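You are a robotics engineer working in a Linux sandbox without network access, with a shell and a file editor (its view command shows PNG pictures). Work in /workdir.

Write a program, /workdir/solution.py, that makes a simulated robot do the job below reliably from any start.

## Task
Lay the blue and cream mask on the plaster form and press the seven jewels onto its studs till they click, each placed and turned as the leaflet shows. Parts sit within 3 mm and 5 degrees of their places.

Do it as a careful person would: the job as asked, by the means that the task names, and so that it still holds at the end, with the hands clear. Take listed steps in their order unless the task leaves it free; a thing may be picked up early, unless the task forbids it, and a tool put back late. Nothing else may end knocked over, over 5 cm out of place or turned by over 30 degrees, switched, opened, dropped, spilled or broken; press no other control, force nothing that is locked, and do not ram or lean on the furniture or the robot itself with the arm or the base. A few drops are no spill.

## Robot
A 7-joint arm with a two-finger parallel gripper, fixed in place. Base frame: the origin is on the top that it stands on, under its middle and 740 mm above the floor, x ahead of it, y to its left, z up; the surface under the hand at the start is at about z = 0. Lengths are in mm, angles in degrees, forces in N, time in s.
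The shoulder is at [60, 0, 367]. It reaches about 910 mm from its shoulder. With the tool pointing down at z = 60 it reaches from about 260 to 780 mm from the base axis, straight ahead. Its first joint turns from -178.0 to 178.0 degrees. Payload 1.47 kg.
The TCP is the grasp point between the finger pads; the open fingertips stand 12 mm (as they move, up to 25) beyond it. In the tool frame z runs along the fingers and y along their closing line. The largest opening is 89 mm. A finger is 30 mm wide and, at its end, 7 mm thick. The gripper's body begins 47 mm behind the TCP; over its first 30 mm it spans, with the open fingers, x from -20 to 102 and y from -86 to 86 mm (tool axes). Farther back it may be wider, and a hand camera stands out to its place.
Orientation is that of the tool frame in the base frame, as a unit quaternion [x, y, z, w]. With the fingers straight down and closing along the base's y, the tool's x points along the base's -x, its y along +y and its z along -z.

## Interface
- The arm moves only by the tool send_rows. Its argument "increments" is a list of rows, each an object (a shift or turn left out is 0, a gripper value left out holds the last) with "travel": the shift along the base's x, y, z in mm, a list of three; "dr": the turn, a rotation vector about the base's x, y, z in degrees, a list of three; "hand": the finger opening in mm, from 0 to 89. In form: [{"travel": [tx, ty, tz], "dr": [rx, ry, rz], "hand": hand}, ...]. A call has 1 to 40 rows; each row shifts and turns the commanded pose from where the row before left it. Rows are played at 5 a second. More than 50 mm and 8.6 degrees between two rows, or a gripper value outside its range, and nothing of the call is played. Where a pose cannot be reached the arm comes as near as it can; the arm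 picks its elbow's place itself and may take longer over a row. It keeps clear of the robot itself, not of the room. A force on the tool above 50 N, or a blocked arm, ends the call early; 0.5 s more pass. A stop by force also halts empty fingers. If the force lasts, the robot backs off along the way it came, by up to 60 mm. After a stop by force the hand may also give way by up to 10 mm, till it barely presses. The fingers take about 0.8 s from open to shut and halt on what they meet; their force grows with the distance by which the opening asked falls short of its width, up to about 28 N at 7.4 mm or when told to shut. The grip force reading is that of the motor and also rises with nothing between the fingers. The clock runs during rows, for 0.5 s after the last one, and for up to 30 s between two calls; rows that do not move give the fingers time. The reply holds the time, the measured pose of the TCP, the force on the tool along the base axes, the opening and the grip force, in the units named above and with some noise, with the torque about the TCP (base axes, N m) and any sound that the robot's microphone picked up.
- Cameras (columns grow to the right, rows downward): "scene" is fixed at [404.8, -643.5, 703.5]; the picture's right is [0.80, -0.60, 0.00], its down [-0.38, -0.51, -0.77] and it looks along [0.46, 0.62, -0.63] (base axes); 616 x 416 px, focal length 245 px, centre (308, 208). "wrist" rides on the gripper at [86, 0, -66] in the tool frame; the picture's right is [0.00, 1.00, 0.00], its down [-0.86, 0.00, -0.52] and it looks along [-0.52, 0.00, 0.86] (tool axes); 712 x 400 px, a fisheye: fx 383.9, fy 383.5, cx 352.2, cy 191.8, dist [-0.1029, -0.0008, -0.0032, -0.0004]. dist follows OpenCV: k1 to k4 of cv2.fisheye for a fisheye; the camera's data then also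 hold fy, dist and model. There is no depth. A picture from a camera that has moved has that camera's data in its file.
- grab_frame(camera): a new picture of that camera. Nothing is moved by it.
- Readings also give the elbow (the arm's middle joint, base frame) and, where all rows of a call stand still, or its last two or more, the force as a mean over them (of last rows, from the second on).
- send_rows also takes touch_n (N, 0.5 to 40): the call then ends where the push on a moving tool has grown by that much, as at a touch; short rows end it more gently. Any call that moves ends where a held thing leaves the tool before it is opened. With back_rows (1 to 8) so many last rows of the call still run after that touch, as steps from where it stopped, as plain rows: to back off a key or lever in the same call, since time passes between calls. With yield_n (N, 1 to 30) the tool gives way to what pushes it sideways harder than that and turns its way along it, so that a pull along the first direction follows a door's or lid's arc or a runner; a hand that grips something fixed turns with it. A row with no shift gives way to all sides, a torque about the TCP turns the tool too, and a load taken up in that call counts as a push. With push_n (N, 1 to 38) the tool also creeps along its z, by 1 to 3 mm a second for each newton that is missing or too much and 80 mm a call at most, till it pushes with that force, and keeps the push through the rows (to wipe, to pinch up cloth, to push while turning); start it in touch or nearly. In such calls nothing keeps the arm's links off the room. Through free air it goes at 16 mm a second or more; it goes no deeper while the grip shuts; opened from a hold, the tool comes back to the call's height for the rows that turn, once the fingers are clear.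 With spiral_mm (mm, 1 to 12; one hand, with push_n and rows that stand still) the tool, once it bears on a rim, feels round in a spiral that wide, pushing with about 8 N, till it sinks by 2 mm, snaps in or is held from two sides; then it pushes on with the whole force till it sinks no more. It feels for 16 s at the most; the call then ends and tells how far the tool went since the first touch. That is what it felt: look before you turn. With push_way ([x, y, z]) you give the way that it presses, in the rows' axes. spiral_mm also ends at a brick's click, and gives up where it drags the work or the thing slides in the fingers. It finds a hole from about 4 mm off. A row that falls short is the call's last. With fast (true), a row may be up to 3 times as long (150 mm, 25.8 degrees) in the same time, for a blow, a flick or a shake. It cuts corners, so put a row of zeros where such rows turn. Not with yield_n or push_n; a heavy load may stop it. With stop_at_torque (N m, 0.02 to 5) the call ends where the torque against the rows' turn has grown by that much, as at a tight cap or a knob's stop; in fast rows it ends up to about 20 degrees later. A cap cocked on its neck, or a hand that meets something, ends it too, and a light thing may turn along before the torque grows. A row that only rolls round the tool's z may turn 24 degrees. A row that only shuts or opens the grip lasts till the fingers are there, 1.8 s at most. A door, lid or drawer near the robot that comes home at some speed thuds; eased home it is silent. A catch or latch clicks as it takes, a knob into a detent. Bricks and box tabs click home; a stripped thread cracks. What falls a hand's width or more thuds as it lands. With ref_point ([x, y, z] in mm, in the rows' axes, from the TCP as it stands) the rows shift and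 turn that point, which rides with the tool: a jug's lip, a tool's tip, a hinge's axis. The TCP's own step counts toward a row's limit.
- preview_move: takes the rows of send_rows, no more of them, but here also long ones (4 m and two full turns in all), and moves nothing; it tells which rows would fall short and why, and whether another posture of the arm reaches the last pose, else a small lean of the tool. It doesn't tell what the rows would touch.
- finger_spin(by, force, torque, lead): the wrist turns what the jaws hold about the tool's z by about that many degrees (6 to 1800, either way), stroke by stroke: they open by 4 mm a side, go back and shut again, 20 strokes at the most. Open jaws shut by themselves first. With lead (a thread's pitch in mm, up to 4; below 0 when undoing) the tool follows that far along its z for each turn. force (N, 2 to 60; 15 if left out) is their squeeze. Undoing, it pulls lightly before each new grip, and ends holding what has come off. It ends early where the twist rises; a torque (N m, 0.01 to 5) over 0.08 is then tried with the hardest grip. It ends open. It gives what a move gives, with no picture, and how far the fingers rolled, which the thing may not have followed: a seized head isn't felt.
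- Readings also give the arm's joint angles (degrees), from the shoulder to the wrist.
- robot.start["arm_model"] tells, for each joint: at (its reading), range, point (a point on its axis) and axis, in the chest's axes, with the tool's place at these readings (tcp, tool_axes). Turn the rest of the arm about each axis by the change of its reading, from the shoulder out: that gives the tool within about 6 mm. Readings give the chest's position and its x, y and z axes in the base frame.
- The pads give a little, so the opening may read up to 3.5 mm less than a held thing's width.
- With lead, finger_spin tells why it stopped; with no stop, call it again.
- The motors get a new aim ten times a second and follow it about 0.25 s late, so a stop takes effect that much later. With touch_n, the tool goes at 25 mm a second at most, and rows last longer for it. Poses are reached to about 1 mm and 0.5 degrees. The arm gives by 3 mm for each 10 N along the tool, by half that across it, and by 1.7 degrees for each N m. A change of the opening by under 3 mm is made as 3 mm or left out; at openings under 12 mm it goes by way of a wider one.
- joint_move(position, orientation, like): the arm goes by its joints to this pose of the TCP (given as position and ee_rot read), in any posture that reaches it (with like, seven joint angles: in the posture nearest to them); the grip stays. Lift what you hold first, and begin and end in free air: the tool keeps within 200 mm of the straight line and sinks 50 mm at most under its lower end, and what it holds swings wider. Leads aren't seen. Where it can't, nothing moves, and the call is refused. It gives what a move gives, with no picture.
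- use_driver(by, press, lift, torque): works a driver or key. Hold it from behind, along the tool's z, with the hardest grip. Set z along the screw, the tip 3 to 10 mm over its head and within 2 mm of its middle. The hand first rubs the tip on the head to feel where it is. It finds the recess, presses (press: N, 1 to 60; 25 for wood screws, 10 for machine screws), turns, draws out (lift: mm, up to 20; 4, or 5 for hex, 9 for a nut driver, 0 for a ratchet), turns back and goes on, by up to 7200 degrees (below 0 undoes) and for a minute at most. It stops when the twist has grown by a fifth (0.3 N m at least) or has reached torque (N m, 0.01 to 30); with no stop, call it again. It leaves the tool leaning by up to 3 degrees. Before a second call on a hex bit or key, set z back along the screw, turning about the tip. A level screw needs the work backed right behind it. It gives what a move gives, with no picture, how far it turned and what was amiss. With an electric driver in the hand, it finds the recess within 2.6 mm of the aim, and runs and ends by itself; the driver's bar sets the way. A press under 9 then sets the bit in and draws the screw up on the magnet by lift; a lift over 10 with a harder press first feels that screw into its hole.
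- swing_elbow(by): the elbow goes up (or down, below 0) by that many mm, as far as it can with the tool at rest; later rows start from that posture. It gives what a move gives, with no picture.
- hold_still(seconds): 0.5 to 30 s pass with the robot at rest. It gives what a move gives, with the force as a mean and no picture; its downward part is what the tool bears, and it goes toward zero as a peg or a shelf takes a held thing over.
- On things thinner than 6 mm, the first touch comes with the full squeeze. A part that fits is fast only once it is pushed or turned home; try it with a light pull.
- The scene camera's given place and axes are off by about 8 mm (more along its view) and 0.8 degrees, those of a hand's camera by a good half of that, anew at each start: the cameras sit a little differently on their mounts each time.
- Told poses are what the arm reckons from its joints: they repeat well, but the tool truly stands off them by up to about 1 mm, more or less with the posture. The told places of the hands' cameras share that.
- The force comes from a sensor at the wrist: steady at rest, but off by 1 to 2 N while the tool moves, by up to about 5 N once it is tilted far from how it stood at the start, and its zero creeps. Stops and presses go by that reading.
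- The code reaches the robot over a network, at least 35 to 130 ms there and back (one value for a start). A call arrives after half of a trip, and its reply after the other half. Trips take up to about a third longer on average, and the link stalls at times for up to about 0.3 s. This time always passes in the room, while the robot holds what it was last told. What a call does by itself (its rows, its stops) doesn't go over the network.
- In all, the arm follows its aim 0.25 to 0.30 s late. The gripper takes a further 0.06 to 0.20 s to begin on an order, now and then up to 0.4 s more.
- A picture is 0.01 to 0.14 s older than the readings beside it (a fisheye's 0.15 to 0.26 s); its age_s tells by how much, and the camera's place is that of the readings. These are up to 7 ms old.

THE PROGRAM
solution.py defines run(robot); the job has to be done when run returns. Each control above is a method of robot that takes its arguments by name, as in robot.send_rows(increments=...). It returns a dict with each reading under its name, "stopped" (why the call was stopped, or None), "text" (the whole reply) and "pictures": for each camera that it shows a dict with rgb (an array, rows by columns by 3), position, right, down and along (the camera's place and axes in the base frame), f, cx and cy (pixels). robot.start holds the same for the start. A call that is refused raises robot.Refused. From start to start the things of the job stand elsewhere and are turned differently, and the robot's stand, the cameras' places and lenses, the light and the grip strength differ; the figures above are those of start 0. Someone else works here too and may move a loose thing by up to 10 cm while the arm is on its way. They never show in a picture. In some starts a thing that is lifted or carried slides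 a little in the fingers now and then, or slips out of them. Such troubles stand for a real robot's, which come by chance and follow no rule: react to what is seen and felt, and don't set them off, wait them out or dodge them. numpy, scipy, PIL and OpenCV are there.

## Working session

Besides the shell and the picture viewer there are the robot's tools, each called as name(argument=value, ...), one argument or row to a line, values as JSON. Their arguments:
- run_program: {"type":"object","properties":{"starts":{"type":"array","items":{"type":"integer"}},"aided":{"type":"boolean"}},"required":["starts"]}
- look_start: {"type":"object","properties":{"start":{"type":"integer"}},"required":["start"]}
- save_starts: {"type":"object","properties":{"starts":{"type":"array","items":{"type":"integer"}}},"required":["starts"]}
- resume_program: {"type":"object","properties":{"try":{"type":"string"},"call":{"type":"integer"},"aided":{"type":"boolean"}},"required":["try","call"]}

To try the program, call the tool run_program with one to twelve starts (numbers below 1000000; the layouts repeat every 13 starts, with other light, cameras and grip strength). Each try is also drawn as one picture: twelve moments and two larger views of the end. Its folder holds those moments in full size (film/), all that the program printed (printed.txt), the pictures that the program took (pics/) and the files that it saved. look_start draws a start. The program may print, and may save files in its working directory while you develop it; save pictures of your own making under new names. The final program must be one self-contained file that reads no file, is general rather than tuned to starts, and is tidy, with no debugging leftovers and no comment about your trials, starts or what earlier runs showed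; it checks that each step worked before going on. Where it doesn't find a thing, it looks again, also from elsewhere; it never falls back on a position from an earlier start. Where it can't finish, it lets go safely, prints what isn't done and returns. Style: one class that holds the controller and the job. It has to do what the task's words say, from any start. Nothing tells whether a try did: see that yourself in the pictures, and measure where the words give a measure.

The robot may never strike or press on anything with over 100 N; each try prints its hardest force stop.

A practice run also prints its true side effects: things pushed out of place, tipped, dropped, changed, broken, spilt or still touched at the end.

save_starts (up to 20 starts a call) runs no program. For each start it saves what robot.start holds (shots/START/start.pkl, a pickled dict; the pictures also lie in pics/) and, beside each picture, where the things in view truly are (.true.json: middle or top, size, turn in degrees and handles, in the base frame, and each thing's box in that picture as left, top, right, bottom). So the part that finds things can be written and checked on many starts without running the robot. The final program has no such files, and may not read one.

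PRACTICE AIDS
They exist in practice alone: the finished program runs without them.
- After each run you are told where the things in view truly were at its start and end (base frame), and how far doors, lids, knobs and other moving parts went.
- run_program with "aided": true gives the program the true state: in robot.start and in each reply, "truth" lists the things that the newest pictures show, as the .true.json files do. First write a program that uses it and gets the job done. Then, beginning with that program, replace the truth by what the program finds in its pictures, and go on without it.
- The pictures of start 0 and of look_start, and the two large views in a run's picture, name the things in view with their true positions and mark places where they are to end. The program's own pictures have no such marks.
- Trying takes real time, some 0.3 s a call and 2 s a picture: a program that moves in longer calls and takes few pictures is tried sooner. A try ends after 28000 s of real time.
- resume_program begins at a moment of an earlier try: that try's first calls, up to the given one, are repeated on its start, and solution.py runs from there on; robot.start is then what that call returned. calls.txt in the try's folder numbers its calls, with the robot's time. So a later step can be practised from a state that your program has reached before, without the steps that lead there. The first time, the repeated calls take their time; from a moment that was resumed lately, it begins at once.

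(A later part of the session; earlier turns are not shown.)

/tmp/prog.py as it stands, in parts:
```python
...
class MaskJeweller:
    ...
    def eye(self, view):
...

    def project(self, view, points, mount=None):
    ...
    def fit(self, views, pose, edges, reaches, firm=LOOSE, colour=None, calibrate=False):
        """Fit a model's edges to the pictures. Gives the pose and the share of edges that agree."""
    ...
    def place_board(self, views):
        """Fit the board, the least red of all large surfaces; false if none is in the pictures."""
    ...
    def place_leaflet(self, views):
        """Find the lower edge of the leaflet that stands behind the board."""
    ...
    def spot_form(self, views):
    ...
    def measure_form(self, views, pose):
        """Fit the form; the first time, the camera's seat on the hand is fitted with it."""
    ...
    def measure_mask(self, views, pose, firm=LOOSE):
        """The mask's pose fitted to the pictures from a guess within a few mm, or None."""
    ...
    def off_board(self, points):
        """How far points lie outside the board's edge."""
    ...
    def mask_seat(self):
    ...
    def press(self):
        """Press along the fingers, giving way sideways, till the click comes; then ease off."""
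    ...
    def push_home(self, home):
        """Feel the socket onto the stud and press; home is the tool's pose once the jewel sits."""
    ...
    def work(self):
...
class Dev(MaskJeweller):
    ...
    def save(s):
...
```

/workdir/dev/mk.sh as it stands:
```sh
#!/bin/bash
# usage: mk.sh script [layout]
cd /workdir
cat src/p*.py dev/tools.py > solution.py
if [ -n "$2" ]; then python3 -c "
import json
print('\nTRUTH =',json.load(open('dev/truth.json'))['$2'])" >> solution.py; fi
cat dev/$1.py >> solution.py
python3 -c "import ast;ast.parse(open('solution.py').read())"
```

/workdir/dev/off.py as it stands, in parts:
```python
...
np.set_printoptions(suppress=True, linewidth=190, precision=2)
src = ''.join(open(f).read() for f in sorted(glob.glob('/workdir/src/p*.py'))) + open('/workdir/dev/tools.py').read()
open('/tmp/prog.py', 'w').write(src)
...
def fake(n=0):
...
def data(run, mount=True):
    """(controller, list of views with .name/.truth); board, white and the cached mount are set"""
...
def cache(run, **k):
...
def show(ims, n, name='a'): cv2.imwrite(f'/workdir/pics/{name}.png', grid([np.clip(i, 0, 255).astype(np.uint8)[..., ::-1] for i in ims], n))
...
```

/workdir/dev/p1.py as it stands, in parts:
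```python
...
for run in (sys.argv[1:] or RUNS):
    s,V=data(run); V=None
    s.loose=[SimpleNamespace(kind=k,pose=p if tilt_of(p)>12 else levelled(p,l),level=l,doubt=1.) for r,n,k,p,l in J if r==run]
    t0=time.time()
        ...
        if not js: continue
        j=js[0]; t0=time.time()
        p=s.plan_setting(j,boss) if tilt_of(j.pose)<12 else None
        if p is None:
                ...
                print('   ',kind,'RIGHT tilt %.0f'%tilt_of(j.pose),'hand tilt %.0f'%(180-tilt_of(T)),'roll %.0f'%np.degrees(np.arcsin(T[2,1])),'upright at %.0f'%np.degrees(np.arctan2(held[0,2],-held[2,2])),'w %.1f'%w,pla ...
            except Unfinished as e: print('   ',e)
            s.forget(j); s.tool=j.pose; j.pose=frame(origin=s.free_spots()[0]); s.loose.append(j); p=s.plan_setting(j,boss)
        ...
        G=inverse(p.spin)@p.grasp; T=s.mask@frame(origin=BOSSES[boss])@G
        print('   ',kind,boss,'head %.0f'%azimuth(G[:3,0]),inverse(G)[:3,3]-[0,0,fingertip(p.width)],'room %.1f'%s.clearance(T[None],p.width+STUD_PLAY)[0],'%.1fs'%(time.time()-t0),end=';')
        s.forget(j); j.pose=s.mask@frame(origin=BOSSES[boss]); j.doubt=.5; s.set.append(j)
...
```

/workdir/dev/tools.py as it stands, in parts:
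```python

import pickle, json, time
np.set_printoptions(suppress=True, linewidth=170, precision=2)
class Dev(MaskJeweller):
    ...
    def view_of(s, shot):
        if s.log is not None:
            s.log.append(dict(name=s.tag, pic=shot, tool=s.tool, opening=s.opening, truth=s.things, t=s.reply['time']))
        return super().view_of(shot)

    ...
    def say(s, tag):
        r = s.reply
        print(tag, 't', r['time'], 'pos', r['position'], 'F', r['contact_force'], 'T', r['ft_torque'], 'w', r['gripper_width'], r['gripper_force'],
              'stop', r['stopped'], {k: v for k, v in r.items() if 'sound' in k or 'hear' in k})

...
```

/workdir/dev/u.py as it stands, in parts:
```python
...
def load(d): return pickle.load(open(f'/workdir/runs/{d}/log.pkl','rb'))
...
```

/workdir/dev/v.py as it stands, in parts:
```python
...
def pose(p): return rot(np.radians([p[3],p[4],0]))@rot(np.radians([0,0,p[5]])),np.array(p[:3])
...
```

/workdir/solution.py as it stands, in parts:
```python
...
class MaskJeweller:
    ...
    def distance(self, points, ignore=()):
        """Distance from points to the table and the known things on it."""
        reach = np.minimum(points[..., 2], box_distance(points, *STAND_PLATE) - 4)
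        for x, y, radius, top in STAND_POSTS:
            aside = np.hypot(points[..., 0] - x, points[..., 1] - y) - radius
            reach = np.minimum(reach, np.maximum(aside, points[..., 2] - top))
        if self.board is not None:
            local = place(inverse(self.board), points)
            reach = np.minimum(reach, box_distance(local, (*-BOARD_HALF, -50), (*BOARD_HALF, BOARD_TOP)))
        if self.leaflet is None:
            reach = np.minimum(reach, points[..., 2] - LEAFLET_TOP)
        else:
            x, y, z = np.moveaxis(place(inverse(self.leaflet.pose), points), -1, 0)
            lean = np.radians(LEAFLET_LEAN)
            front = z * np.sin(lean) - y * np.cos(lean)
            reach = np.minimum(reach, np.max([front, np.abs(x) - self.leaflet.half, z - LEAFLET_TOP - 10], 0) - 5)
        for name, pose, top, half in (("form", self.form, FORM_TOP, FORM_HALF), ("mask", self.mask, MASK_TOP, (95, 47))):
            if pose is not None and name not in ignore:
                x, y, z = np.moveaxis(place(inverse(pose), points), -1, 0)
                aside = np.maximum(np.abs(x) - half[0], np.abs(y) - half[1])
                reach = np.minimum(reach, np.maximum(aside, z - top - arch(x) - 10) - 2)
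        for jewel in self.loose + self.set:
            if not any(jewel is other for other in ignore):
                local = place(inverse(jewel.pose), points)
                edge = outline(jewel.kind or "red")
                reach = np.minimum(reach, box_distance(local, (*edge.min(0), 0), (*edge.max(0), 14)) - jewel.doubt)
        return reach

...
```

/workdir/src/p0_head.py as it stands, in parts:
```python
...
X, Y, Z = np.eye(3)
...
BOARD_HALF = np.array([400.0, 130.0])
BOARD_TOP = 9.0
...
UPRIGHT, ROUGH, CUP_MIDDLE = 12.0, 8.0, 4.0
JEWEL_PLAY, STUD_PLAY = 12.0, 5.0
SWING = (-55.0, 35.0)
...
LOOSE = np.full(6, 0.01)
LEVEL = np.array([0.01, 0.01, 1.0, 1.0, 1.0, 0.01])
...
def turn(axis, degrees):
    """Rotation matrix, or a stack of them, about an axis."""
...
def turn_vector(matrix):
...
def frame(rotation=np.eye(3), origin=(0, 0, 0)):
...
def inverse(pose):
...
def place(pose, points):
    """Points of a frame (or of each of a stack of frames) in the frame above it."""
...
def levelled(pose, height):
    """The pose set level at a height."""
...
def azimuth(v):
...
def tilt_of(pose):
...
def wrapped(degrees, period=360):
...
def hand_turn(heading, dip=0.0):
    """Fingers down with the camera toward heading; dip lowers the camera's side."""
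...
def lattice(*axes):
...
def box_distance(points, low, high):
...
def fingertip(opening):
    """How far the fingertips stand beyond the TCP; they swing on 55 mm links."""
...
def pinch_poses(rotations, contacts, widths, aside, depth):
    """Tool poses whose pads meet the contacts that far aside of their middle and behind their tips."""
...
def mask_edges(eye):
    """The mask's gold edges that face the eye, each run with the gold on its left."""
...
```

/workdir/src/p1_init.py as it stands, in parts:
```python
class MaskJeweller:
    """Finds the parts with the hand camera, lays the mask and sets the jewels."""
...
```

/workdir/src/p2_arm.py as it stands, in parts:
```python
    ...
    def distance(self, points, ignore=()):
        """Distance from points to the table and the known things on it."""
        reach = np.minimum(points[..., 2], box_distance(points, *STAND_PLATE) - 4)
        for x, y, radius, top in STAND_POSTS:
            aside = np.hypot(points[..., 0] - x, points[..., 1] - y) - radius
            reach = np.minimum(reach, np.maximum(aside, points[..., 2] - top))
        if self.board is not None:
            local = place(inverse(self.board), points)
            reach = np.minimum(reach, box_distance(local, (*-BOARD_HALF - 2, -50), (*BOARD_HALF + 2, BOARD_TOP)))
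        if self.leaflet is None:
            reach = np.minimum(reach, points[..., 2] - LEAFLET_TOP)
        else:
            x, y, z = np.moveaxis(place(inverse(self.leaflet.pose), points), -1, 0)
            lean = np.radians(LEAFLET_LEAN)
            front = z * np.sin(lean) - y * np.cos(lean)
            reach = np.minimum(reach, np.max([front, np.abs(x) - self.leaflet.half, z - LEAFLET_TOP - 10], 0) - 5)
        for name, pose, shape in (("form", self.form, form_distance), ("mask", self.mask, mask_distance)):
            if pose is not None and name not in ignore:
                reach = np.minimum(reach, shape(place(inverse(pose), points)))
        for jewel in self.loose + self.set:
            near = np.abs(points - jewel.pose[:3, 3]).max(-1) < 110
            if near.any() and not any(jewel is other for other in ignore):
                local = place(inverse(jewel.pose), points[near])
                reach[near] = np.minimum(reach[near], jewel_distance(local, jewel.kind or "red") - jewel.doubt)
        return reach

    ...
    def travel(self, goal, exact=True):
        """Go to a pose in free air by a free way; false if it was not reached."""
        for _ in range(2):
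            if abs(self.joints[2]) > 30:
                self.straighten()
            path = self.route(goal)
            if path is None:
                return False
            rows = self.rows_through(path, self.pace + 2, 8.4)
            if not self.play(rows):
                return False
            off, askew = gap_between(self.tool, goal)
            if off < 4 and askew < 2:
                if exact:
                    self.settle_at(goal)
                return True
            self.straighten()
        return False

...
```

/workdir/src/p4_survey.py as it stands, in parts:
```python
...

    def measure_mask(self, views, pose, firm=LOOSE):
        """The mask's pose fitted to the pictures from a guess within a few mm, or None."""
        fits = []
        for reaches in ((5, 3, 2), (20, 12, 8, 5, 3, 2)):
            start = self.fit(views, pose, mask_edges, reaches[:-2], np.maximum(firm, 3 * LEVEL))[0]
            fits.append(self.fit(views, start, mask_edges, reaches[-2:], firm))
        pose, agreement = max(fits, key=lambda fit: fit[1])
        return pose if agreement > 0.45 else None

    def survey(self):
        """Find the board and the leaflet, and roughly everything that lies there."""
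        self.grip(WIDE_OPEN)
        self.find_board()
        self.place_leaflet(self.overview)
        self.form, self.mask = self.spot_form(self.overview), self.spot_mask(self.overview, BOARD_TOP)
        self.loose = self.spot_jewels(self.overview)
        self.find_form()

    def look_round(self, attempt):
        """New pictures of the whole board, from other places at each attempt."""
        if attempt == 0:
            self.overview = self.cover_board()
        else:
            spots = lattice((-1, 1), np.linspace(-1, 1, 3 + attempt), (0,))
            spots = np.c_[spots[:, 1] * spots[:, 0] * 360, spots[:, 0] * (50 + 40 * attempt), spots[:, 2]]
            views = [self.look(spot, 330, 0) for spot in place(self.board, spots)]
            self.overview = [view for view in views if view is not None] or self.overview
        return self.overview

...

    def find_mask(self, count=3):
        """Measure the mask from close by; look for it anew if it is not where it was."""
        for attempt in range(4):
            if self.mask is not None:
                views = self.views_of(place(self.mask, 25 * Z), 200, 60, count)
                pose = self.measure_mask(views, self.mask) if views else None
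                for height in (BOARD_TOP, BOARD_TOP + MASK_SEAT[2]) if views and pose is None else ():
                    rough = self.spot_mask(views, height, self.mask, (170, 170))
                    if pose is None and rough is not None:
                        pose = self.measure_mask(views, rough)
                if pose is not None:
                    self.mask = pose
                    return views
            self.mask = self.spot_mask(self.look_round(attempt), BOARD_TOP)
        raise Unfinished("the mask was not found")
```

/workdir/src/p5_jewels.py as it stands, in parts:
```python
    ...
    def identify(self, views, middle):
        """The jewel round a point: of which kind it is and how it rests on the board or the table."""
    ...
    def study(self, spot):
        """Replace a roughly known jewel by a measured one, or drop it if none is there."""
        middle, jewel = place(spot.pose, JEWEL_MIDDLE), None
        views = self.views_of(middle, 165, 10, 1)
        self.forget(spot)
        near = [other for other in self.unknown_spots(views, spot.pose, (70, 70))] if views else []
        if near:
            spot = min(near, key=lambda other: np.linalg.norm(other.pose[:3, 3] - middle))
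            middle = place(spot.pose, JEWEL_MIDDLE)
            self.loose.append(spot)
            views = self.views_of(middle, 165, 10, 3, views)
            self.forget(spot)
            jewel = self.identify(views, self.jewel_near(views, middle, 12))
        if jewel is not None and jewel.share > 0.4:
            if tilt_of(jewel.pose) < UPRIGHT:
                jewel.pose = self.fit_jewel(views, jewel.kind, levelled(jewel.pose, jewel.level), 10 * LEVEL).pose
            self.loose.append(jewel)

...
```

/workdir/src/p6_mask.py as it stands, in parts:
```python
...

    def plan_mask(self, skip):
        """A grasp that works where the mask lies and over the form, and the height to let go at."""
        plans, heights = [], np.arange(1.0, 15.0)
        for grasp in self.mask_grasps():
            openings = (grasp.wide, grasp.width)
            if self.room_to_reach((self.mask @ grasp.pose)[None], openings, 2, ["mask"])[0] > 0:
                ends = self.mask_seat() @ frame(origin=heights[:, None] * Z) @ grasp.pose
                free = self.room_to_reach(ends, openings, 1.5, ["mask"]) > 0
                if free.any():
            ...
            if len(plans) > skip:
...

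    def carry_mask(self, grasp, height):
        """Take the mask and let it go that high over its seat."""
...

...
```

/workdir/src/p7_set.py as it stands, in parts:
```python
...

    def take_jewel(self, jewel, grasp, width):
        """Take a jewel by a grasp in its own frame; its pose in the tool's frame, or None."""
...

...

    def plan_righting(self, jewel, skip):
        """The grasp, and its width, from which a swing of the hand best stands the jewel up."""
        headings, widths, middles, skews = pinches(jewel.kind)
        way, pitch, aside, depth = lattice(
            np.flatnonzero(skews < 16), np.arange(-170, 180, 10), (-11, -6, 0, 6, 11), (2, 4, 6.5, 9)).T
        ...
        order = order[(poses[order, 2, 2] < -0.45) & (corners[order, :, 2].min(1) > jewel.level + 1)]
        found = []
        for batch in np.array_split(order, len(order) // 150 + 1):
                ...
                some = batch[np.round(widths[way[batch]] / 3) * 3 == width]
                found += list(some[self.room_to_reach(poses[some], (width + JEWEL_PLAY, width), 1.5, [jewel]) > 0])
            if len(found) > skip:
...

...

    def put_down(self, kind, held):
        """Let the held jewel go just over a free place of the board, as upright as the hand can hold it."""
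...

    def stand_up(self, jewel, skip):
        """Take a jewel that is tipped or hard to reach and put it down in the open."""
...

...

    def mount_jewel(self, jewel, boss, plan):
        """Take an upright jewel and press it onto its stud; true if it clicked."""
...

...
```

```bash
cd /workdir && cat > /tmp/a.py <<'E'
from dev.off import *
J=pickle.load(open('dev/cache/jewels.pkl','rb'))
for run in RUNS:
    s,V=data(run)
    tb=[t for t in s.T if 'board' in t['name']][0]
    s.board=levelled(s.fit(s.overview,s.board,board_edges,(12,6,3),10*LEVEL,'board')[0],0); cache(run,board=s.board)
    print(run,'board err',s.board[:2,3]-tb['centre'][:2],'%.2f'%wrapped(azimuth(s.board[:3,0])-tb['yaw'],180))
    s.loose=[SimpleNamespace(kind=k,pose=p if tilt_of(p)>12 else levelled(p,l),level=l,doubt=1.,n=n) for r,n,k,p,l in J if r==run]
    s.mask=s.mask_seat(); b0=s.board
    for j in s.loose:
        m=place(j.pose,[0,0,4]); o=s.off_board(m)
        if abs(o)<25 and (tilt_of(j.pose)>12 or o>0) or np.linalg.norm(m[:2]-60*X[:2])<260:
            vs=[v for v in V if v.name==j.n]
            b,ag=s.fit(vs,b0,board_edges,(10,5,3),np.array([.3,.3,30,30,30,3]),'board'); s.board=levelled(b,0); o2=s.off_board(m)
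            b,ag2=s.fit(vs,b,board_edges,(3,2),np.array([.3,.3,30,30,30,3])); s.board=levelled(b,0); o3=s.off_board(m); s.board=b0
            print('   ',j.kind,'tilt %.0f'%tilt_of(j.pose),m,'off %.1f -> %.1f (%.2f) %.1f (%.2f)'%(o,o2,ag,o3,ag2),'span %.0f'%np.linalg.norm(m[:2]-60*X[:2]),'others %.0f'%s.distance((m+[0,0,22])[None]*[1,1,1],[j])[0],'form',place(inverse(s.form),m))
E
dev/py /tmp/a.py
```

```text
016_start13 board err [-1.18  1.02] -0.21
016_start1 board err [1.28 0.41] 0.12
015_start2 board err [ 0.15 -0.54] 0.42
    green tilt 35 [770.46 269.6   10.66] off 3.2 -> 5.1 (0.79) 4.5 (0.85) span 760 others 24 form [-347.18  114.83    1.13]
016_start16 board err [ 3.53 -1.88] -0.42
016_start17 board err [0.12 0.73] -0.02
    purple tilt 171 [264.3  134.84   9.29] off 30.9 -> 31.6 (0.90) 31.2 (0.75) span 245 others 31 form [ -45.13 -124.9    -0.28]
016_start18 board err [ 0.61 -0.52] -0.14
    red tilt 34 [667.75 296.25   8.4 ] off 7.1 -> 8.1 (0.62) 7.8 (0.78) span 676 others 22 form [ 19.22 370.95  -2.2 ]
    green tilt 0 [187.71 184.67  13.  ] off -20.0 -> -20.4 (0.00) -20.1 (0.27) span 225 others 26 form [  18.32 -121.88    3.  ]
    green tilt 37 [435.55 159.92  10.28] off 4.1 -> 5.5 (0.44) 4.1 (0.61) span 408 others 23 form [ 98.97 113.77   0.02]
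016_start6 board err [-0.34 -1.4 ] 0.75
016_start7 board err [0.17 0.94] 0.09
    orange tilt 0 [378.66 166.71   4.  ] off 18.9 -> 18.9 (0.23) 19.0 (0.58) span 360 others 24 form [ 152.49 -112.75   -6.58]
015_start8 board err [-2.37  1.16] -0.14
    green tilt 132 [ 755.91 -126.4     8.98] off 18.1 -> 18.2 (0.11) 18.3 (0.80) span 707 others 27 form [-238.28 -240.33   -0.86]
    purple tilt 32 [ 402.22 -185.25    8.08] off 6.7 -> 7.8 (0.78) 7.3 (0.77) span 389 others 22 form [-109.4    94.26   -1.1 ]
016_start22 board err [-0.95 -0.38] -0.58
016_start23 board err [-0.85 -0.19] -0.53
015_start24 board err [0.66 1.04] -0.35
    purple tilt 33 [346.83 162.57   8.41] off 8.6 -> 8.2 (0.82) 7.3 (0.79) span 330 others 22 form [ -22.91 -101.52   -1.97]
016_start12 board err [ 0.98 -0.86] -0.20
    red tilt 42 [743.72 282.87   9.21] off 3.8 -> 6.0 (0.55) 5.4 (0.80) span 740 others 22 form [ -3.68 428.5  -10.6 ]
    green tilt 0 [182.93 174.06  13.  ] off -27.1 -> -20.8 (0.01) -21.5 (0.04) span 213 others 26 form [ -91.89 -135.77    1.73]
```

```bash
cd /workdir && python3 - <<'E'
p='src/p2_arm.py'; t=open(p).read()
t=t.replace("box_distance(local, (*-BOARD_HALF - 2, -50), (*BOARD_HALF + 2, BOARD_TOP))","box_distance(local, (*-BOARD_HALF, -50), (*BOARD_HALF, BOARD_TOP))")
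open(p,'w').write(t)
p='src/p7_set.py'; t=open(p).read()
a=t.index('        way, pitch, aside, depth = lattice('); b=t.index('        found = []')
t=t[:a]+'''        way, pitch, aside, depth = lattice(np.flatnonzero(skews < 16), np.arange(-170, 180, 10),
                                           (-14, -11, -6, 0, 6, 11, 14), (-1, 0.5, 2, 4, 6.5, 9)).T
        way, swing = way.astype(int), np.clip(pitch, *SWING)
        grasps = pinch_poses(hand_turn(headings[way], pitch), np.c_[middles[way], 0 * pitch + CUP_MIDDLE],
                             widths[way], aside, depth)
        wall = np.linspace(-0.9, 0.9, 5)[:, None, None] * CUP_MIDDLE * grasps[:, 2, :3]
        cover = np.minimum(depth - wall[..., 2], 15 - np.abs(aside + wall[..., 0])).max(0)
        fall = depth * np.cos(np.radians(swing)) + (15 - aside * np.sign(swing)) * np.abs(np.sin(np.radians(swing)))
        poses, left = jewel.pose @ grasps, np.abs(pitch - swing)
        cost = (np.maximum(left - 15, 0) / 8 + left / 30 + fall / 10 + (180 - tilt_of(poses)) / 40 + skews[way] / 6
                + widths[way] / 10 + np.maximum(6 - cover, 0) / 1.5 + np.abs(poses[:, 2, 1]) * 3 + np.abs(aside) / 30)
        corners = place(poses, lattice((-15, 15), (-12, 12), (fingertip(18),)))
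        order = np.argsort(cost)
        order = order[((poses[:, 2, 2] < -0.45) & (corners[..., 2].min(1) > jewel.level + 1) & (cover > 2))[order]]
'''+t[b:]
t=t.replace("(width + JEWEL_PLAY, width), 1.5, [jewel]) > 0])","(width + JEWEL_PLAY, width), 1.2, [jewel]) > 0])")
open(p,'w').write(t)
p='src/p5_jewels.py'; t=open(p).read()
t=t.replace('''            jewel = self.identify(views,''','''            if abs(self.off_board(middle)) < 25:
                self.board = levelled(self.fit(views, self.board, board_edges, (10, 5, 3), 30 * LEVEL, "board")[0], 0)
            jewel = self.identify(views,''')
open(p,'w').write(t)
p='dev/p1.py'; t=open(p).read()
t=t.replace("s,V=data(run); V=None","s,V=data(run)").replace("doubt=1.)","doubt=1.,n=n)")
t=t.replace("j=js[0]; t0=time.time()","""j=js[0]; t0=time.time()
        if abs(s.off_board(j.pose[:3,3]))<25: s.board=levelled(s.fit([v for v in V if v.name==j.n],s.board,board_edges,(10,5,3),30*LEVEL,'board')[0],0)""")
t=t.replace("except Unfinished as e: print('   ',e)","except Unfinished as e: print('   ',e,j.pose[:3,3],place(inverse(s.form),j.pose[:3,3]),place(inverse(s.leaflet.pose),j.pose[:3,3]),sorted(round(np.linalg.norm((o.pose-j.pose)[:2,3])) for o in s.loose)[1:2])")
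t=t.replace("        print('   ',kind,boss,'head","        if 0: print('   ',kind,boss,'head").replace("    print()\n","")
open(p,'w').write(t)
E
dev/py dev/p1.py
```

```text
016_start13 mask 0.0 76.5 6.0 form tilt 0.3 0.1s
    red RIGHT tilt 176 hand tilt 40 roll -4 upright at 140 w 20.9 [11.    0.   20.98] 0.1s
016_start1 mask 0.0 76.5 6.0 form tilt 5.3 0.0s
    green RIGHT tilt 0 hand tilt 20 roll 0 upright at 20 w 17.0 [-11.    0.   24.5] 0.3s
015_start2 mask 0.0 76.5 6.0 form tilt 0.1 0.1s
    green RIGHT tilt 35 hand tilt 25 roll -4 upright at 60 w 17.0 [-11.  -0.  21.] 0.2s
    orange RIGHT tilt 0 hand tilt 10 roll 0 upright at 10 w 16.0 [-11.     0.    22.99] 0.4s
    orange RIGHT tilt 126 hand tilt 36 roll 1 upright at 90 w 16.0 [11.    0.   18.49] 0.1s
016_start16 mask 0.0 76.5 6.0 form tilt 0.1 0.1s
016_start17 mask 0.0 76.5 6.0 form tilt 0.1 0.0s
    purple RIGHT tilt 171 hand tilt 41 roll 0 upright at 130 w 19.0 [11.  0. 21.] 0.1s
016_start18 mask 25 5.0 1.0 form tilt 0.1 0.1s
    red RIGHT tilt 34 hand tilt 6 roll -1 upright at 40 w 21.0 [-11.03  -0.01  20.95] 0.2s
    green RIGHT tilt 0 hand tilt 10 roll 0 upright at -10 w 17.0 [ 6.  -0.  24.5] 0.2s
    green RIGHT tilt 37 hand tilt 12 roll 11 upright at 30 w 17.0 [-11.   0.  23.] 0.1s
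016_start6 mask 0.0 76.5 6.0 form tilt 0.2 0.1s
016_start7 mask 0.0 76.5 6.0 form tilt 0.0 0.1s
015_start8 mask 10.0 76.5 8.0 form tilt 0.4 0.1s
    green RIGHT tilt 92 hand tilt 24 roll 8 upright at 70 w 28.0 [11.   -0.   22.77] 0.1s
    green RIGHT tilt 132 hand tilt 20 roll -11 upright at 150 w 27.0 [-6.    0.   24.31] 0.2s
    purple RIGHT tilt 32 hand tilt 3 roll 2 upright at -30 w 18.8 [11.  0. 21.] 0.2s
    orange RIGHT tilt 122 hand tilt 52 roll 1 upright at -70 w 16.0 [-11.     0.    20.99] 0.2s
016_start22 mask 0.0 76.5 6.0 form tilt 0.1 0.1s
016_start23 mask 25 5.0 1.0 form tilt 0.2 0.1s
015_start24 mask 0.0 76.5 6.0 form tilt 0.2 0.1s
    green RIGHT tilt 0 hand tilt 10 roll 0 upright at 10 w 17.0 [-11.   0.  23.] 0.4s
    purple RIGHT tilt 33 hand tilt 7 roll 2 upright at 40 w 18.8 [-11.  -0.  21.] 0.2s
016_start12 mask 10.0 76.5 9.0 form tilt 4.4 0.1s
    red RIGHT tilt 42 hand tilt 8 roll -3 upright at 50 w 20.9 [-13.94   0.01  23.05] 0.2s
    green RIGHT tilt 0 hand tilt 10 roll 0 upright at -10 w 17.0 [11.  0. 23.] 0.3s
```

```bash
cd /workdir && df -h . | tail -1 && du -sh runs && cat > dev/full.py <<'E'


def _trace(name, fmt):
    base = getattr(MaskJeweller, name)
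    def wrap(s, *a, **k):
        s.tag = name if name in ('study', 'find_mask', 'find_form', 'carry_mask', 'mount_jewel', 'stand_up', 'look_round') else s.tag
        out = base(s, *a, **k)
        try:
            text = fmt(s, out, *a, **k)
            if text is not None: print('[%d|%d] %s' % (s.calls, len(s.log), name), text)
        except Exception as e: print(name, 'fmt failed', repr(e))
        return out
    setattr(Dev, name, wrap)

def _p(T): return '%s yaw %.1f tilt %.1f' % (T[:3, 3].round(1), azimuth(T[:3, 0]), tilt_of(T)) if T is not None else None
def _rel(a, b):
    d = inverse(a) @ b
    return '%s %s' % (d[:3, 3].round(1), turn_vector(d[:3, :3]).round(1))
_trace('find_form', lambda s, o: _p(s.form))
_trace('find_mask', lambda s, o, *a: _p(s.mask) + ' rel seat ' + _rel(s.mask_seat(), s.mask))
_trace('identify', lambda s, o, v, m: '%s %s share %.2f views %d' % (o.kind, _p(o.pose), o.share, len(v)))
_trace('look_round', lambda s, o, a: (a, len(o)))
_trace('plan_mask', lambda s, o, k: (o[0].cost, o[0].width, o[1]))
_trace('take', lambda s, o, g, w, *a: '%s want %.1f got %.1f' % (o, w, s.opening))
_trace('take_jewel', lambda s, o, j, g, w: None if o is not None else 'FAILED')
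_trace('travel', lambda s, o, g, **k: None if o else 'FAILED %s %s' % (_p(g), s.reply['stopped']))
_trace('play', lambda s, o, r, **k: None if o or 'touch_n' in k and len(r) > 7 else 'stopped: %s' % s.reply['stopped'])
_trace('measure_mask', lambda s, o, v, p, *a: 'NONE' if o is None else ('moved ' + _rel(p, o) if len(v) == 1 else None))
_trace('plan_righting', lambda s, o, j, k: '%s tilt %.0f hand %.0f pitch %.0f' % (j.kind, tilt_of(j.pose), 180 - tilt_of(j.pose @ o[0]), 180 - tilt_of(o[0])))
_trace('put_down', lambda s, o, k, h: _p(s.loose[-1].pose))
_trace('in_hand', lambda s, o, v, k, h, f: 'NONE' if o is None else _rel(h, o))
_trace('straighten', lambda s, o: '')

def _press(s):
    say = lambda: '%s F%s' % ((inverse(s.home) @ s.tool)[:3, 3].round(1), np.round(s.reply['contact_force']))
    a = say(); out = MaskJeweller.press(s)
    print('[%d] press' % s.calls, out, a, '->', say(), turn_vector((inverse(s.home) @ s.tool)[:3, :3]).round(1), 'click at', s.click_force)
    return out
Dev.press = _press
def _home(s, home):
    s.home = home
    return MaskJeweller.push_home(s, home)
Dev.push_home = _home
Dev.debug = lambda s, *a: None

class Counted:
    def __init__(c, robot, s): c.robot, c.s = robot, s
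    def __getattr__(c, name):
        f = getattr(c.robot, name)
        if name in ('start', 'Refused'): return f
        def call(**k):
            c.s.calls += 1
            r = f(**k)
            if r.get('heard'):
                c.s.click_force = k.get('push_n')
                if r['heard'] != 'snap': print('[%d] HEARD' % c.s.calls, r['heard'])
            return r
        return call


def run(robot):
    s = Dev(robot); s.calls = 0; s.click_force = None; s.robot = Counted(robot, s)
    try:
        s.work()
        print('DONE')
    except Unfinished as e:
        print('UNFINISHED', e)
    finally:
        s.save()
E
dev/mk.sh full
```

```text
/dev/vda        252G  2.3G   79G   3% /
784M	runs
```

run_program(
  starts=[3],
  aided=true,
)

```text
start 3: the program ran to its end; ended at 820 s after 480 calls; force stops 0; side effects: none; picture: runs/017_start3/film.png
truly, at the start (base frame, mm): plaster face form middle [596.0, -157.0, 37.0], turned -85.0 degrees; blue and cream mask middle [820.0, -333.0, 32.0], turned -23.0 degrees; red teardrop jewel middle [287.0, -305.0, 16.0], turned 122.0 degrees; green pointed jewel middle [497.0, -242.0, 16.0], turned 6.0 degrees; green pointed jewel middle [359.0, -243.0, 16.0], turned 61.0 degrees; purple round jewel middle [467.0, -172.0, 16.0], turned -20.0 degrees; purple round jewel middle [370.0, -381.0, 16.0], turned -9.0 degrees; orange square jewel middle [208.0, -303.0, 16.0], turned -112.0 degrees; orange square jewel middle [260.0, -381.0, 16.0], turned -56.0 degrees; jewel project board middle [576.0, -284.0, 5.0], turned -177.0 degrees
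truly, at the end (base frame, mm): plaster face form middle [596.0, -157.0, 37.0], turned -85.0 degrees; blue and cream mask middle [598.0, -157.0, 46.0], turned -85.0 degrees; green pointed jewel middle [459.0, -282.0, 16.0], turned -37.0 degrees; green pointed jewel middle [544.0, -366.0, 16.0], turned 140.0 degrees; purple round jewel middle [467.0, -172.0, 16.0], turned -20.0 degrees; purple round jewel middle [370.0, -381.0, 16.0], turned -9.0 degrees; orange square jewel middle [208.0, -303.0, 16.0], turned -112.0 degrees; orange square jewel middle [260.0, -381.0, 16.0], turned -56.0 degrees; jewel project board middle [576.0, -284.0, 5.0], turned -177.0 degrees; jewel leaflet middle [538.0, -566.0, 133.0], turned -178.0 degrees
aw 0.0 tilt 0.0
[225|48] identify green [ 482.7 -359.7    8. ] yaw 135.5 tilt 0.4 share 0.76 views 3
[227|48] straighten 
[237|49] take True want 17.0 got 16.7
[239|50] in_hand [ 0.9  0.3 -0. ] [ 0. -0.  2.]
[246|51] measure_mask moved [1.  0.3 0.3] [-0. -0. -0.]
[246|51] in_hand NONE
[252|51] put_down [ 399.4 -265.2    9. ] yaw 0.0 tilt 0.0
[261|54] identify green [ 398.6 -265.4    8.5] yaw 142.0 tilt 0.9 share 0.75 views 3
[263|54] straighten 
[273|55] take True want 17.0 got 16.7
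[275|56] in_hand [-0.  0. -0.] [ 0.  0. -0.]
[282|57] measure_mask moved [1.  0.4 0.5] [-0.  0. -0.]
[282|57] in_hand NONE
[288|57] put_down [ 484.2 -339.7    9. ] yaw 0.0 tilt 0.0
[296|59] straighten 
[299|60] identify green [ 483.6 -339.3    8.7] yaw 139.5 tilt 0.7 share 0.21 views 3
[309|61] take True want 17.0 got 16.7
[311|62] in_hand [-0.  0. -0.] [ 0. -0. -0.]
[318|63] measure_mask moved [0.8 0.2 0. ] [-0. -0.  0.]
[318|63] in_hand NONE
[324|63] put_down [ 460.1 -281.5    9. ] yaw 0.0 tilt 0.0
[332|65] straighten 
[335|66] identify green [ 459.5 -282.2    8.3] yaw 142.9 tilt 0.6 share 0.77 views 3
[338|67] take_jewel FAILED
[347|70] identify green [ 459.8 -282.4    8.1] yaw 144.2 tilt 0.2 share 0.76 views 3
[349|70] straighten 
[352|71] take_jewel FAILED
[361|74] identify green [ 459.5 -282.2    8.2] yaw 143.9 tilt 1.2 share 0.76 views 3
[363|74] straighten 
[366|75] take_jewel FAILED
[375|78] identify green [ 459.7 -282.3    8.1] yaw 143.9 tilt 0.3 share 0.78 views 3
[377|78] straighten 
[380|79] take_jewel FAILED
[388|81] straighten 
[391|82] identify green [ 459.8 -282.3    7.9] yaw 144.1 tilt 0.3 share 0.78 views 3
[401|83] take True want 17.0 got 16.7
[403|84] in_hand [-0.3  0.3 -0. ] [ 0.   0.  -1.2]
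[410|85] measure_mask moved [1.1 0.4 0.2] [-0. -0. -0.]
[410|85] in_hand NONE
[416|85] put_down [ 461.2 -281.2    9. ] yaw 0.0 tilt 0.0
[424|87] straighten 
[427|88] identify green [ 460.6 -281.5    8. ] yaw 143.6 tilt 0.3 share 0.77 views 3
[430|89] take_jewel FAILED
[439|92] identify green [ 460.5 -281.7    8.2] yaw 144.1 tilt 1.1 share 0.77 views 3
[441|92] straighten 
[451|93] take True want 17.0 got 16.7
[453|94] in_hand [-0.  0. -0.] [-0.  0. -0.]
[460|95] measure_mask moved [0.9 0.7 0.4] [-0.  0. -0.]
[460|95] in_hand NONE
[466|95] put_down [ 459.2 -281.8    9. ] yaw 0.0 tilt 0.0
[474|97] straighten 
[477|98] identify green [ 458.4 -282.3    8.2] yaw 144.1 tilt 0.0 share 0.77 views 3
[480|99] take_jewel FAILED
UNFINISHED a green jewel would not go onto its stud
```

```bash
cd /workdir && head -45 runs/017_start3/printed.txt && cat > /tmp/a.py <<'E'
from dev.off import *
L=load('017_start3')
show([L[i]['pic']['rgb'][::-1,::-1] for i in (49,50,66,70,55,56)],2)
E
dev/py /tmp/a.py
```

```text
[4|1] straighten 
[15|4] straighten 
[27|8] find_form [ 595.1 -157.8    9.6] yaw -84.2 tilt 0.1
[36|11] identify green [ 496.  -242.4    8.2] yaw 6.5 tilt 0.6 share 0.71 views 3
[41|12] straighten 
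[47|14] identify purple [ 465.9 -172.5    8.4] yaw -1.7 tilt 0.3 share 0.64 views 3
[52|15] straighten 
[58|17] identify green [ 358.1 -243.2    8.1] yaw 63.1 tilt 0.0 share 0.73 views 3
[67|20] identify red [ 290.4 -303.2    8.9] yaw 121.6 tilt 0.9 share 0.62 views 3
[72|21] straighten 
[78|23] identify orange [ 207.4 -303.1    8.5] yaw 69.1 tilt 0.2 share 0.70 views 3
[87|26] identify orange [ 259.1 -381.1    8.2] yaw 34.8 tilt 0.0 share 0.73 views 3
[92|27] straighten 
[98|29] identify purple [ 369.3 -380.7    8.2] yaw -0.4 tilt 0.7 share 0.65 views 3
[108|32] find_mask [ 819.1 -332.8    8.7] yaw -22.8 tilt 0.4 rel seat [196.5 203.7 -14.6] [-0.4 -0.1 61.4]
[108|32] plan_mask (np.float64(0.0), 76.5, np.float64(6.0))
[111|33] measure_mask moved [0.2 0.5 0. ] [-0.   0.   0.1]
[118|33] take True want 76.5 got 75.5
[125|34] measure_mask moved [ 0.6 -0.5 -5.8] [0.6 2.2 0.2]
[138|35] straighten 
[144|37] find_mask [ 597.3 -157.5   23. ] yaw -84.4 tilt 0.1 rel seat [-0.1  0.6 -0.3] [ 0.1  0.1 -0.1]
[148|37] straighten 
[158|38] take True want 20.9 got 21.1
[160|39] in_hand [-0.  0.  0.] [0. 0. 0.]
[167|40] measure_mask moved [-0.4  0.3  0.2] [-0.  -0.2  0.1]
[167|40] in_hand [-0. -0.  0.] [ 0. -0.  0.]
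[176] press True [-0.4 -0.2 -1.8] F[-0.  0.  0.] -> [-0.6 -0.2 -0.5] F[ 1. -0.  4.] [-0.3  0.4  0.1] click at 19
[184|41] straighten 
[187|42] find_mask [ 597.  -157.4   22.8] yaw -84.3 tilt 0.2 rel seat [ 0.3 -0.2 -0.9] [-0.3  0.2 -0.1]
[199|43] take True want 17.0 got 16.7
[201|44] in_hand [-0.6  0.3 -0. ] [-0.  0. -2.]
[204|44] straighten 
[210|45] measure_mask moved [0.7 0.5 0. ] [-0. -0.  0.]
[210|45] in_hand NONE
[216|45] put_down [ 484.4 -359.7    9. ] yaw 0.0 tilt 0.0
[225|48] identify green [ 482.7 -359.7    8. ] yaw 135.5 tilt 0.4 share 0.76 views 3
[227|48] straighten 
[237|49] take True want 17.0 got 16.7
[239|50] in_hand [ 0.9  0.3 -0. ] [ 0. -0.  2.]
[246|51] measure_mask moved [1.  0.3 0.3] [-0. -0. -0.]
[246|51] in_hand NONE
[252|51] put_down [ 399.4 -265.2    9. ] yaw 0.0 tilt 0.0
[261|54] identify green [ 398.6 -265.4    8.5] yaw 142.0 tilt 0.9 share 0.75 views 3
[263|54] straighten 
[273|55] take True want 17.0 got 16.7
```

View /workdir/pics/a.png

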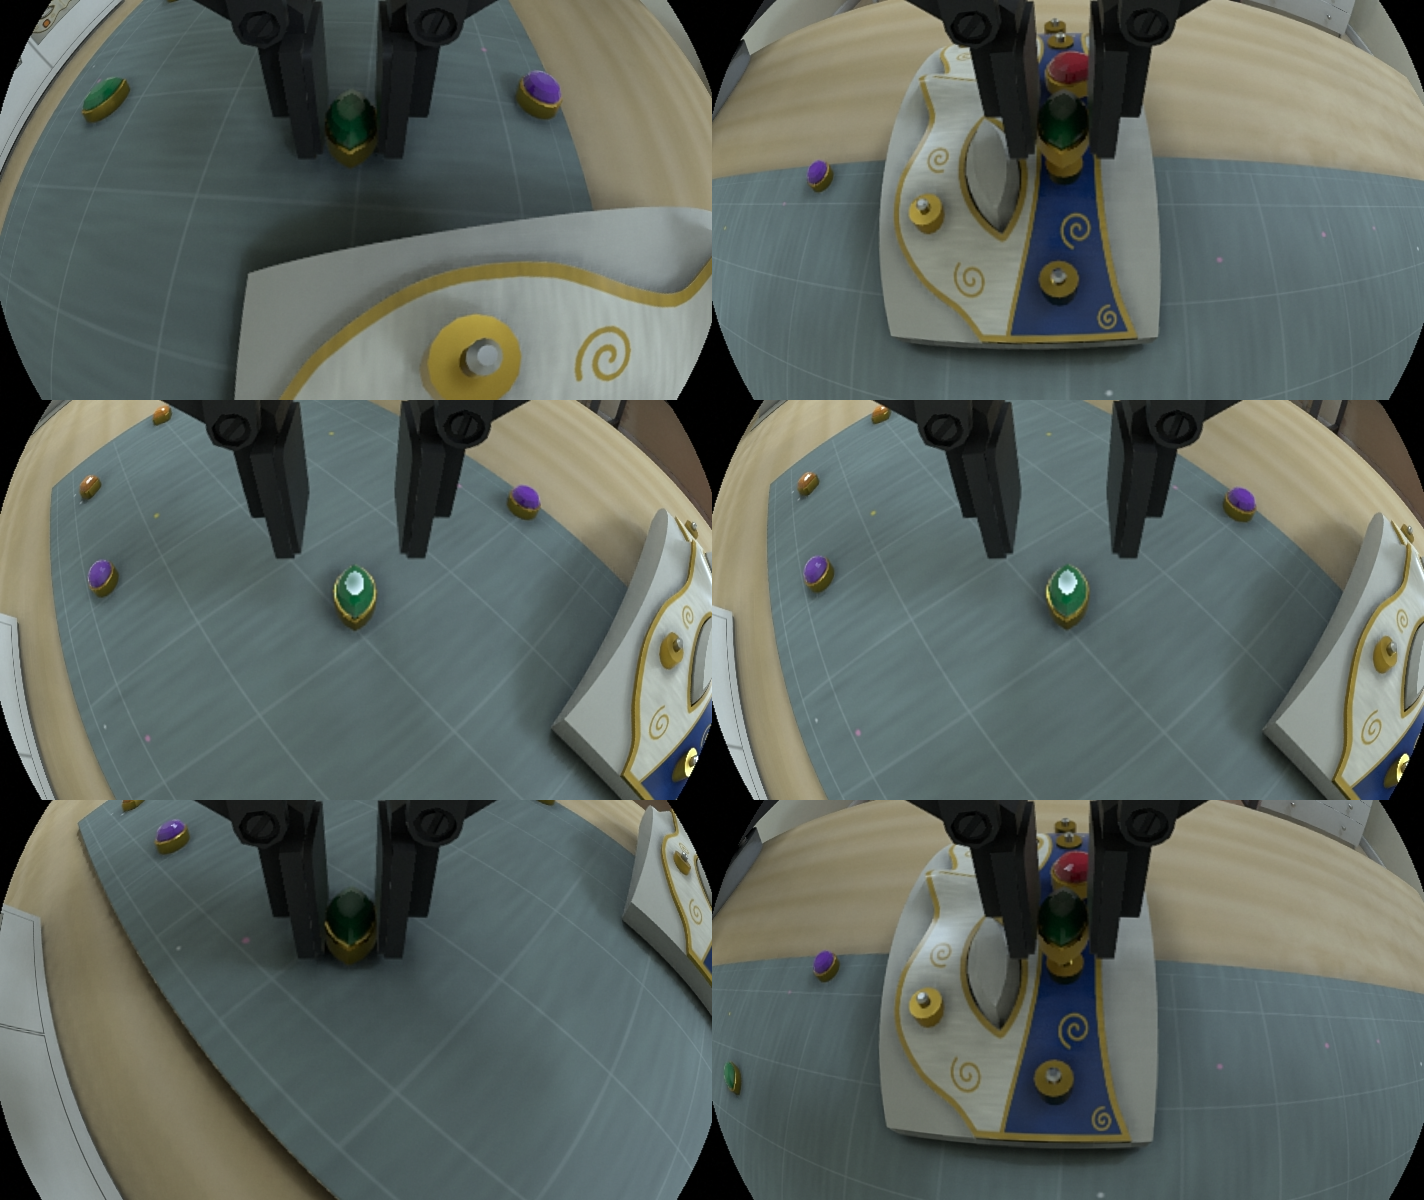

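```bash
cd /workdir && ls runs/017_start3 && sed -n 1,30p runs/017_start3/calls.txt | cut -c1-200; cat > /tmp/a.py <<'E'
from dev.off import *
L=load('017_start3')
for i in (32,33):
    l=L[i]; t=[t for t in l['truth'] if 'mask' in t['name']]; print(t, l['tool'][:3,3], l['opening'])
    P=frame(turn(Z,t[0]['yaw']),t[0]['centre']); print(place(inverse(P),l['tool'][:3,3]))
show([L[i]['pic']['rgb'][::-1,::-1] for i in (32,33)],2)
s=fake(3); print(s.robot.start['arm_model']['range'])
E
dev/py /tmp/a.py
```

```text
calls.txt
film
film.png
log.pkl
pics
printed.txt
solution.py
1 0.8 s send_rows
2 1.8 s hold_still
3 3.0 s send_rows
4 9.1 s joint_move
5 12.4 s send_rows
6 13.5 s hold_still
7 13.5 s grab_frame
8 15.7 s send_rows
9 16.8 s hold_still
10 16.8 s grab_frame
11 18.8 s send_rows
12 19.9 s hold_still
13 19.9 s grab_frame
14 23.8 s send_rows
15 27.0 s joint_move
16 30.0 s send_rows
17 31.0 s hold_still
18 31.1 s grab_frame
19 35.3 s send_rows
20 36.4 s hold_still
21 36.4 s grab_frame
22 44.4 s send_rows
23 45.5 s hold_still
24 45.5 s grab_frame
25 48.2 s send_rows
26 49.2 s hold_still
27 49.2 s grab_frame
28 51.8 s send_rows
29 52.8 s hold_still
30 52.8 s grab_frame
[{'name': 'blue and cream mask', 'centre': [820.0, -333.0, 32.0], 'size': [190.0, 94.0, 47.0], 'yaw': -23.0, 'tilt': 0, 'foot_top_z': [9.0, 56.0]}] [ 752.5 -313.8   81.7] 88.7
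[-69.64  -8.7   49.7 ]
[{'name': 'blue and cream mask', 'centre': [596.0, -159.0, 72.0], 'size': [190.0, 94.0, 47.0], 'yaw': -84.0, 'tilt': 0, 'foot_top_z': [48.0, 96.0]}] [ 582.7 -103.4   84.7] 75.5
[-56.69  -7.42  12.7 ]
[[-175.0, 175.0], [-116.0, 118.0], [-175.0, 175.0], [-3.0, 181.0], [-175.0, 175.0], [-95.0, 178.0], [-175.0, 175.0]]
```

View /workdir/pics/a.png

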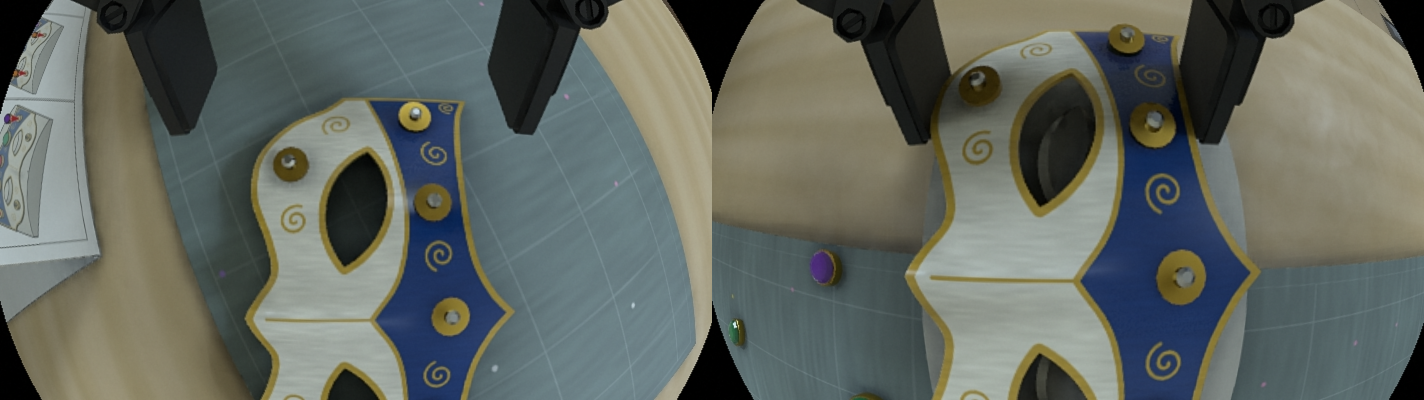

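```bash
cd /workdir && cat >> dev/off.py <<'E'
def replay(run, upto=8):
    """controller calibrated from a full run's first pictures; all views"""
    n = int(run.split('start')[1]); s = fake(n % 13); s.log = None; L = load(run); V = []
    for l in L:
        s.tool, s.opening = l['tool'], l['opening']
        if 'state' in l:
            s.mount, s.calibrated, s.white = l['state']['mount'], l['state']['calibrated'], l['state']['white']
        v = SimpleNamespace(l=l); V.append(v)
    def get(i):
        l = L[i]; s.tool, s.opening = l['tool'], l['opening']
        for k, x in l.get('state', {}).items(): setattr(s, k, x)
        v = s.view_of(l['pic']); v.truth = l['truth']; v.name = l['name']; return v
    return s, get, L
def dots(s, v, P, f=2, col=(255, 0, 0), im=None):
    im = up(v.rgb, f).clip(0, 255).astype(np.uint8).copy() if im is None else im
    for u in s.project(v, P): cv2.circle(im, tuple(np.round(((u + .5) * f - .5) * 16).astype(int)), 20, col, -1, cv2.LINE_AA, 4)
    return im
E
python3 - <<'E'
p='/workdir/dev/tools.py'; t=open(p).read()
t=t.replace("truth=s.things, t=s.reply['time']))","truth=s.things, t=s.reply['time'], joints=s.joints, state=copy.deepcopy({k: getattr(s, k) for k in ('mount', 'calibrated', 'white', 'board', 'form', 'mask', 'leaflet', 'loose', 'set')})))").replace("import pickle, json, time","import pickle, json, time, copy")
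open(p,'w').write(t)
E
cat > /tmp/a.py <<'E'
from dev.off import *
s,get,L=replay('017_start3')
V=[get(i) for i in range(8)]; s.place_board(V[:4]); s.place_leaflet(V[1:4]); print(s.measure_form(V[4:8],s.spot_form(V[1:4])), s.form[:3,3], s.mount[:3,3],turn_vector(s.mount[:3,:3]))
v=get(33); P=s.mask_seat()@frame(origin=26*Z)
Q=s.measure_mask([v],P,np.full(6,1.5)); print((inverse(P)@Q)[:3,3], turn_vector((inverse(P)@Q)[:3,:3]))
for firm in (LOOSE,np.full(6,1.5),20*LEVEL):
    R,a=s.fit([v],P,mask_edges,(12,8,5,3,2,2),firm); print((inverse(P)@R)[:3,3], turn_vector((inverse(P)@R)[:3,:3]),a)
pts=mask_edges(place(inverse(P),s.eye(v)))[0]
im=dots(s,v,place(R,pts),3); im=dots(s,v,place(Q,pts),3,(0,255,0),im)
show([im[::-1,::-1][:,500:1750]],1)
E
dev/py /tmp/a.py
```

```text
True [ 595.1  -157.84    9.6 ] [-3.89  0.05  5.22] [-0.28  0.34 -0.26]
[ 0.43 -1.27 -5.74] [0.51 2.5  0.07]
[ 0.39 -1.29 -5.82] [0.43 2.52 0.06] 0.5118110236220472
[ 0.32 -1.32 -5.92] [0.35 2.52 0.05] 0.5118110236220472
[ 0.28 -1.37 -5.98] [0.26 2.52 0.04] 0.515748031496063
```

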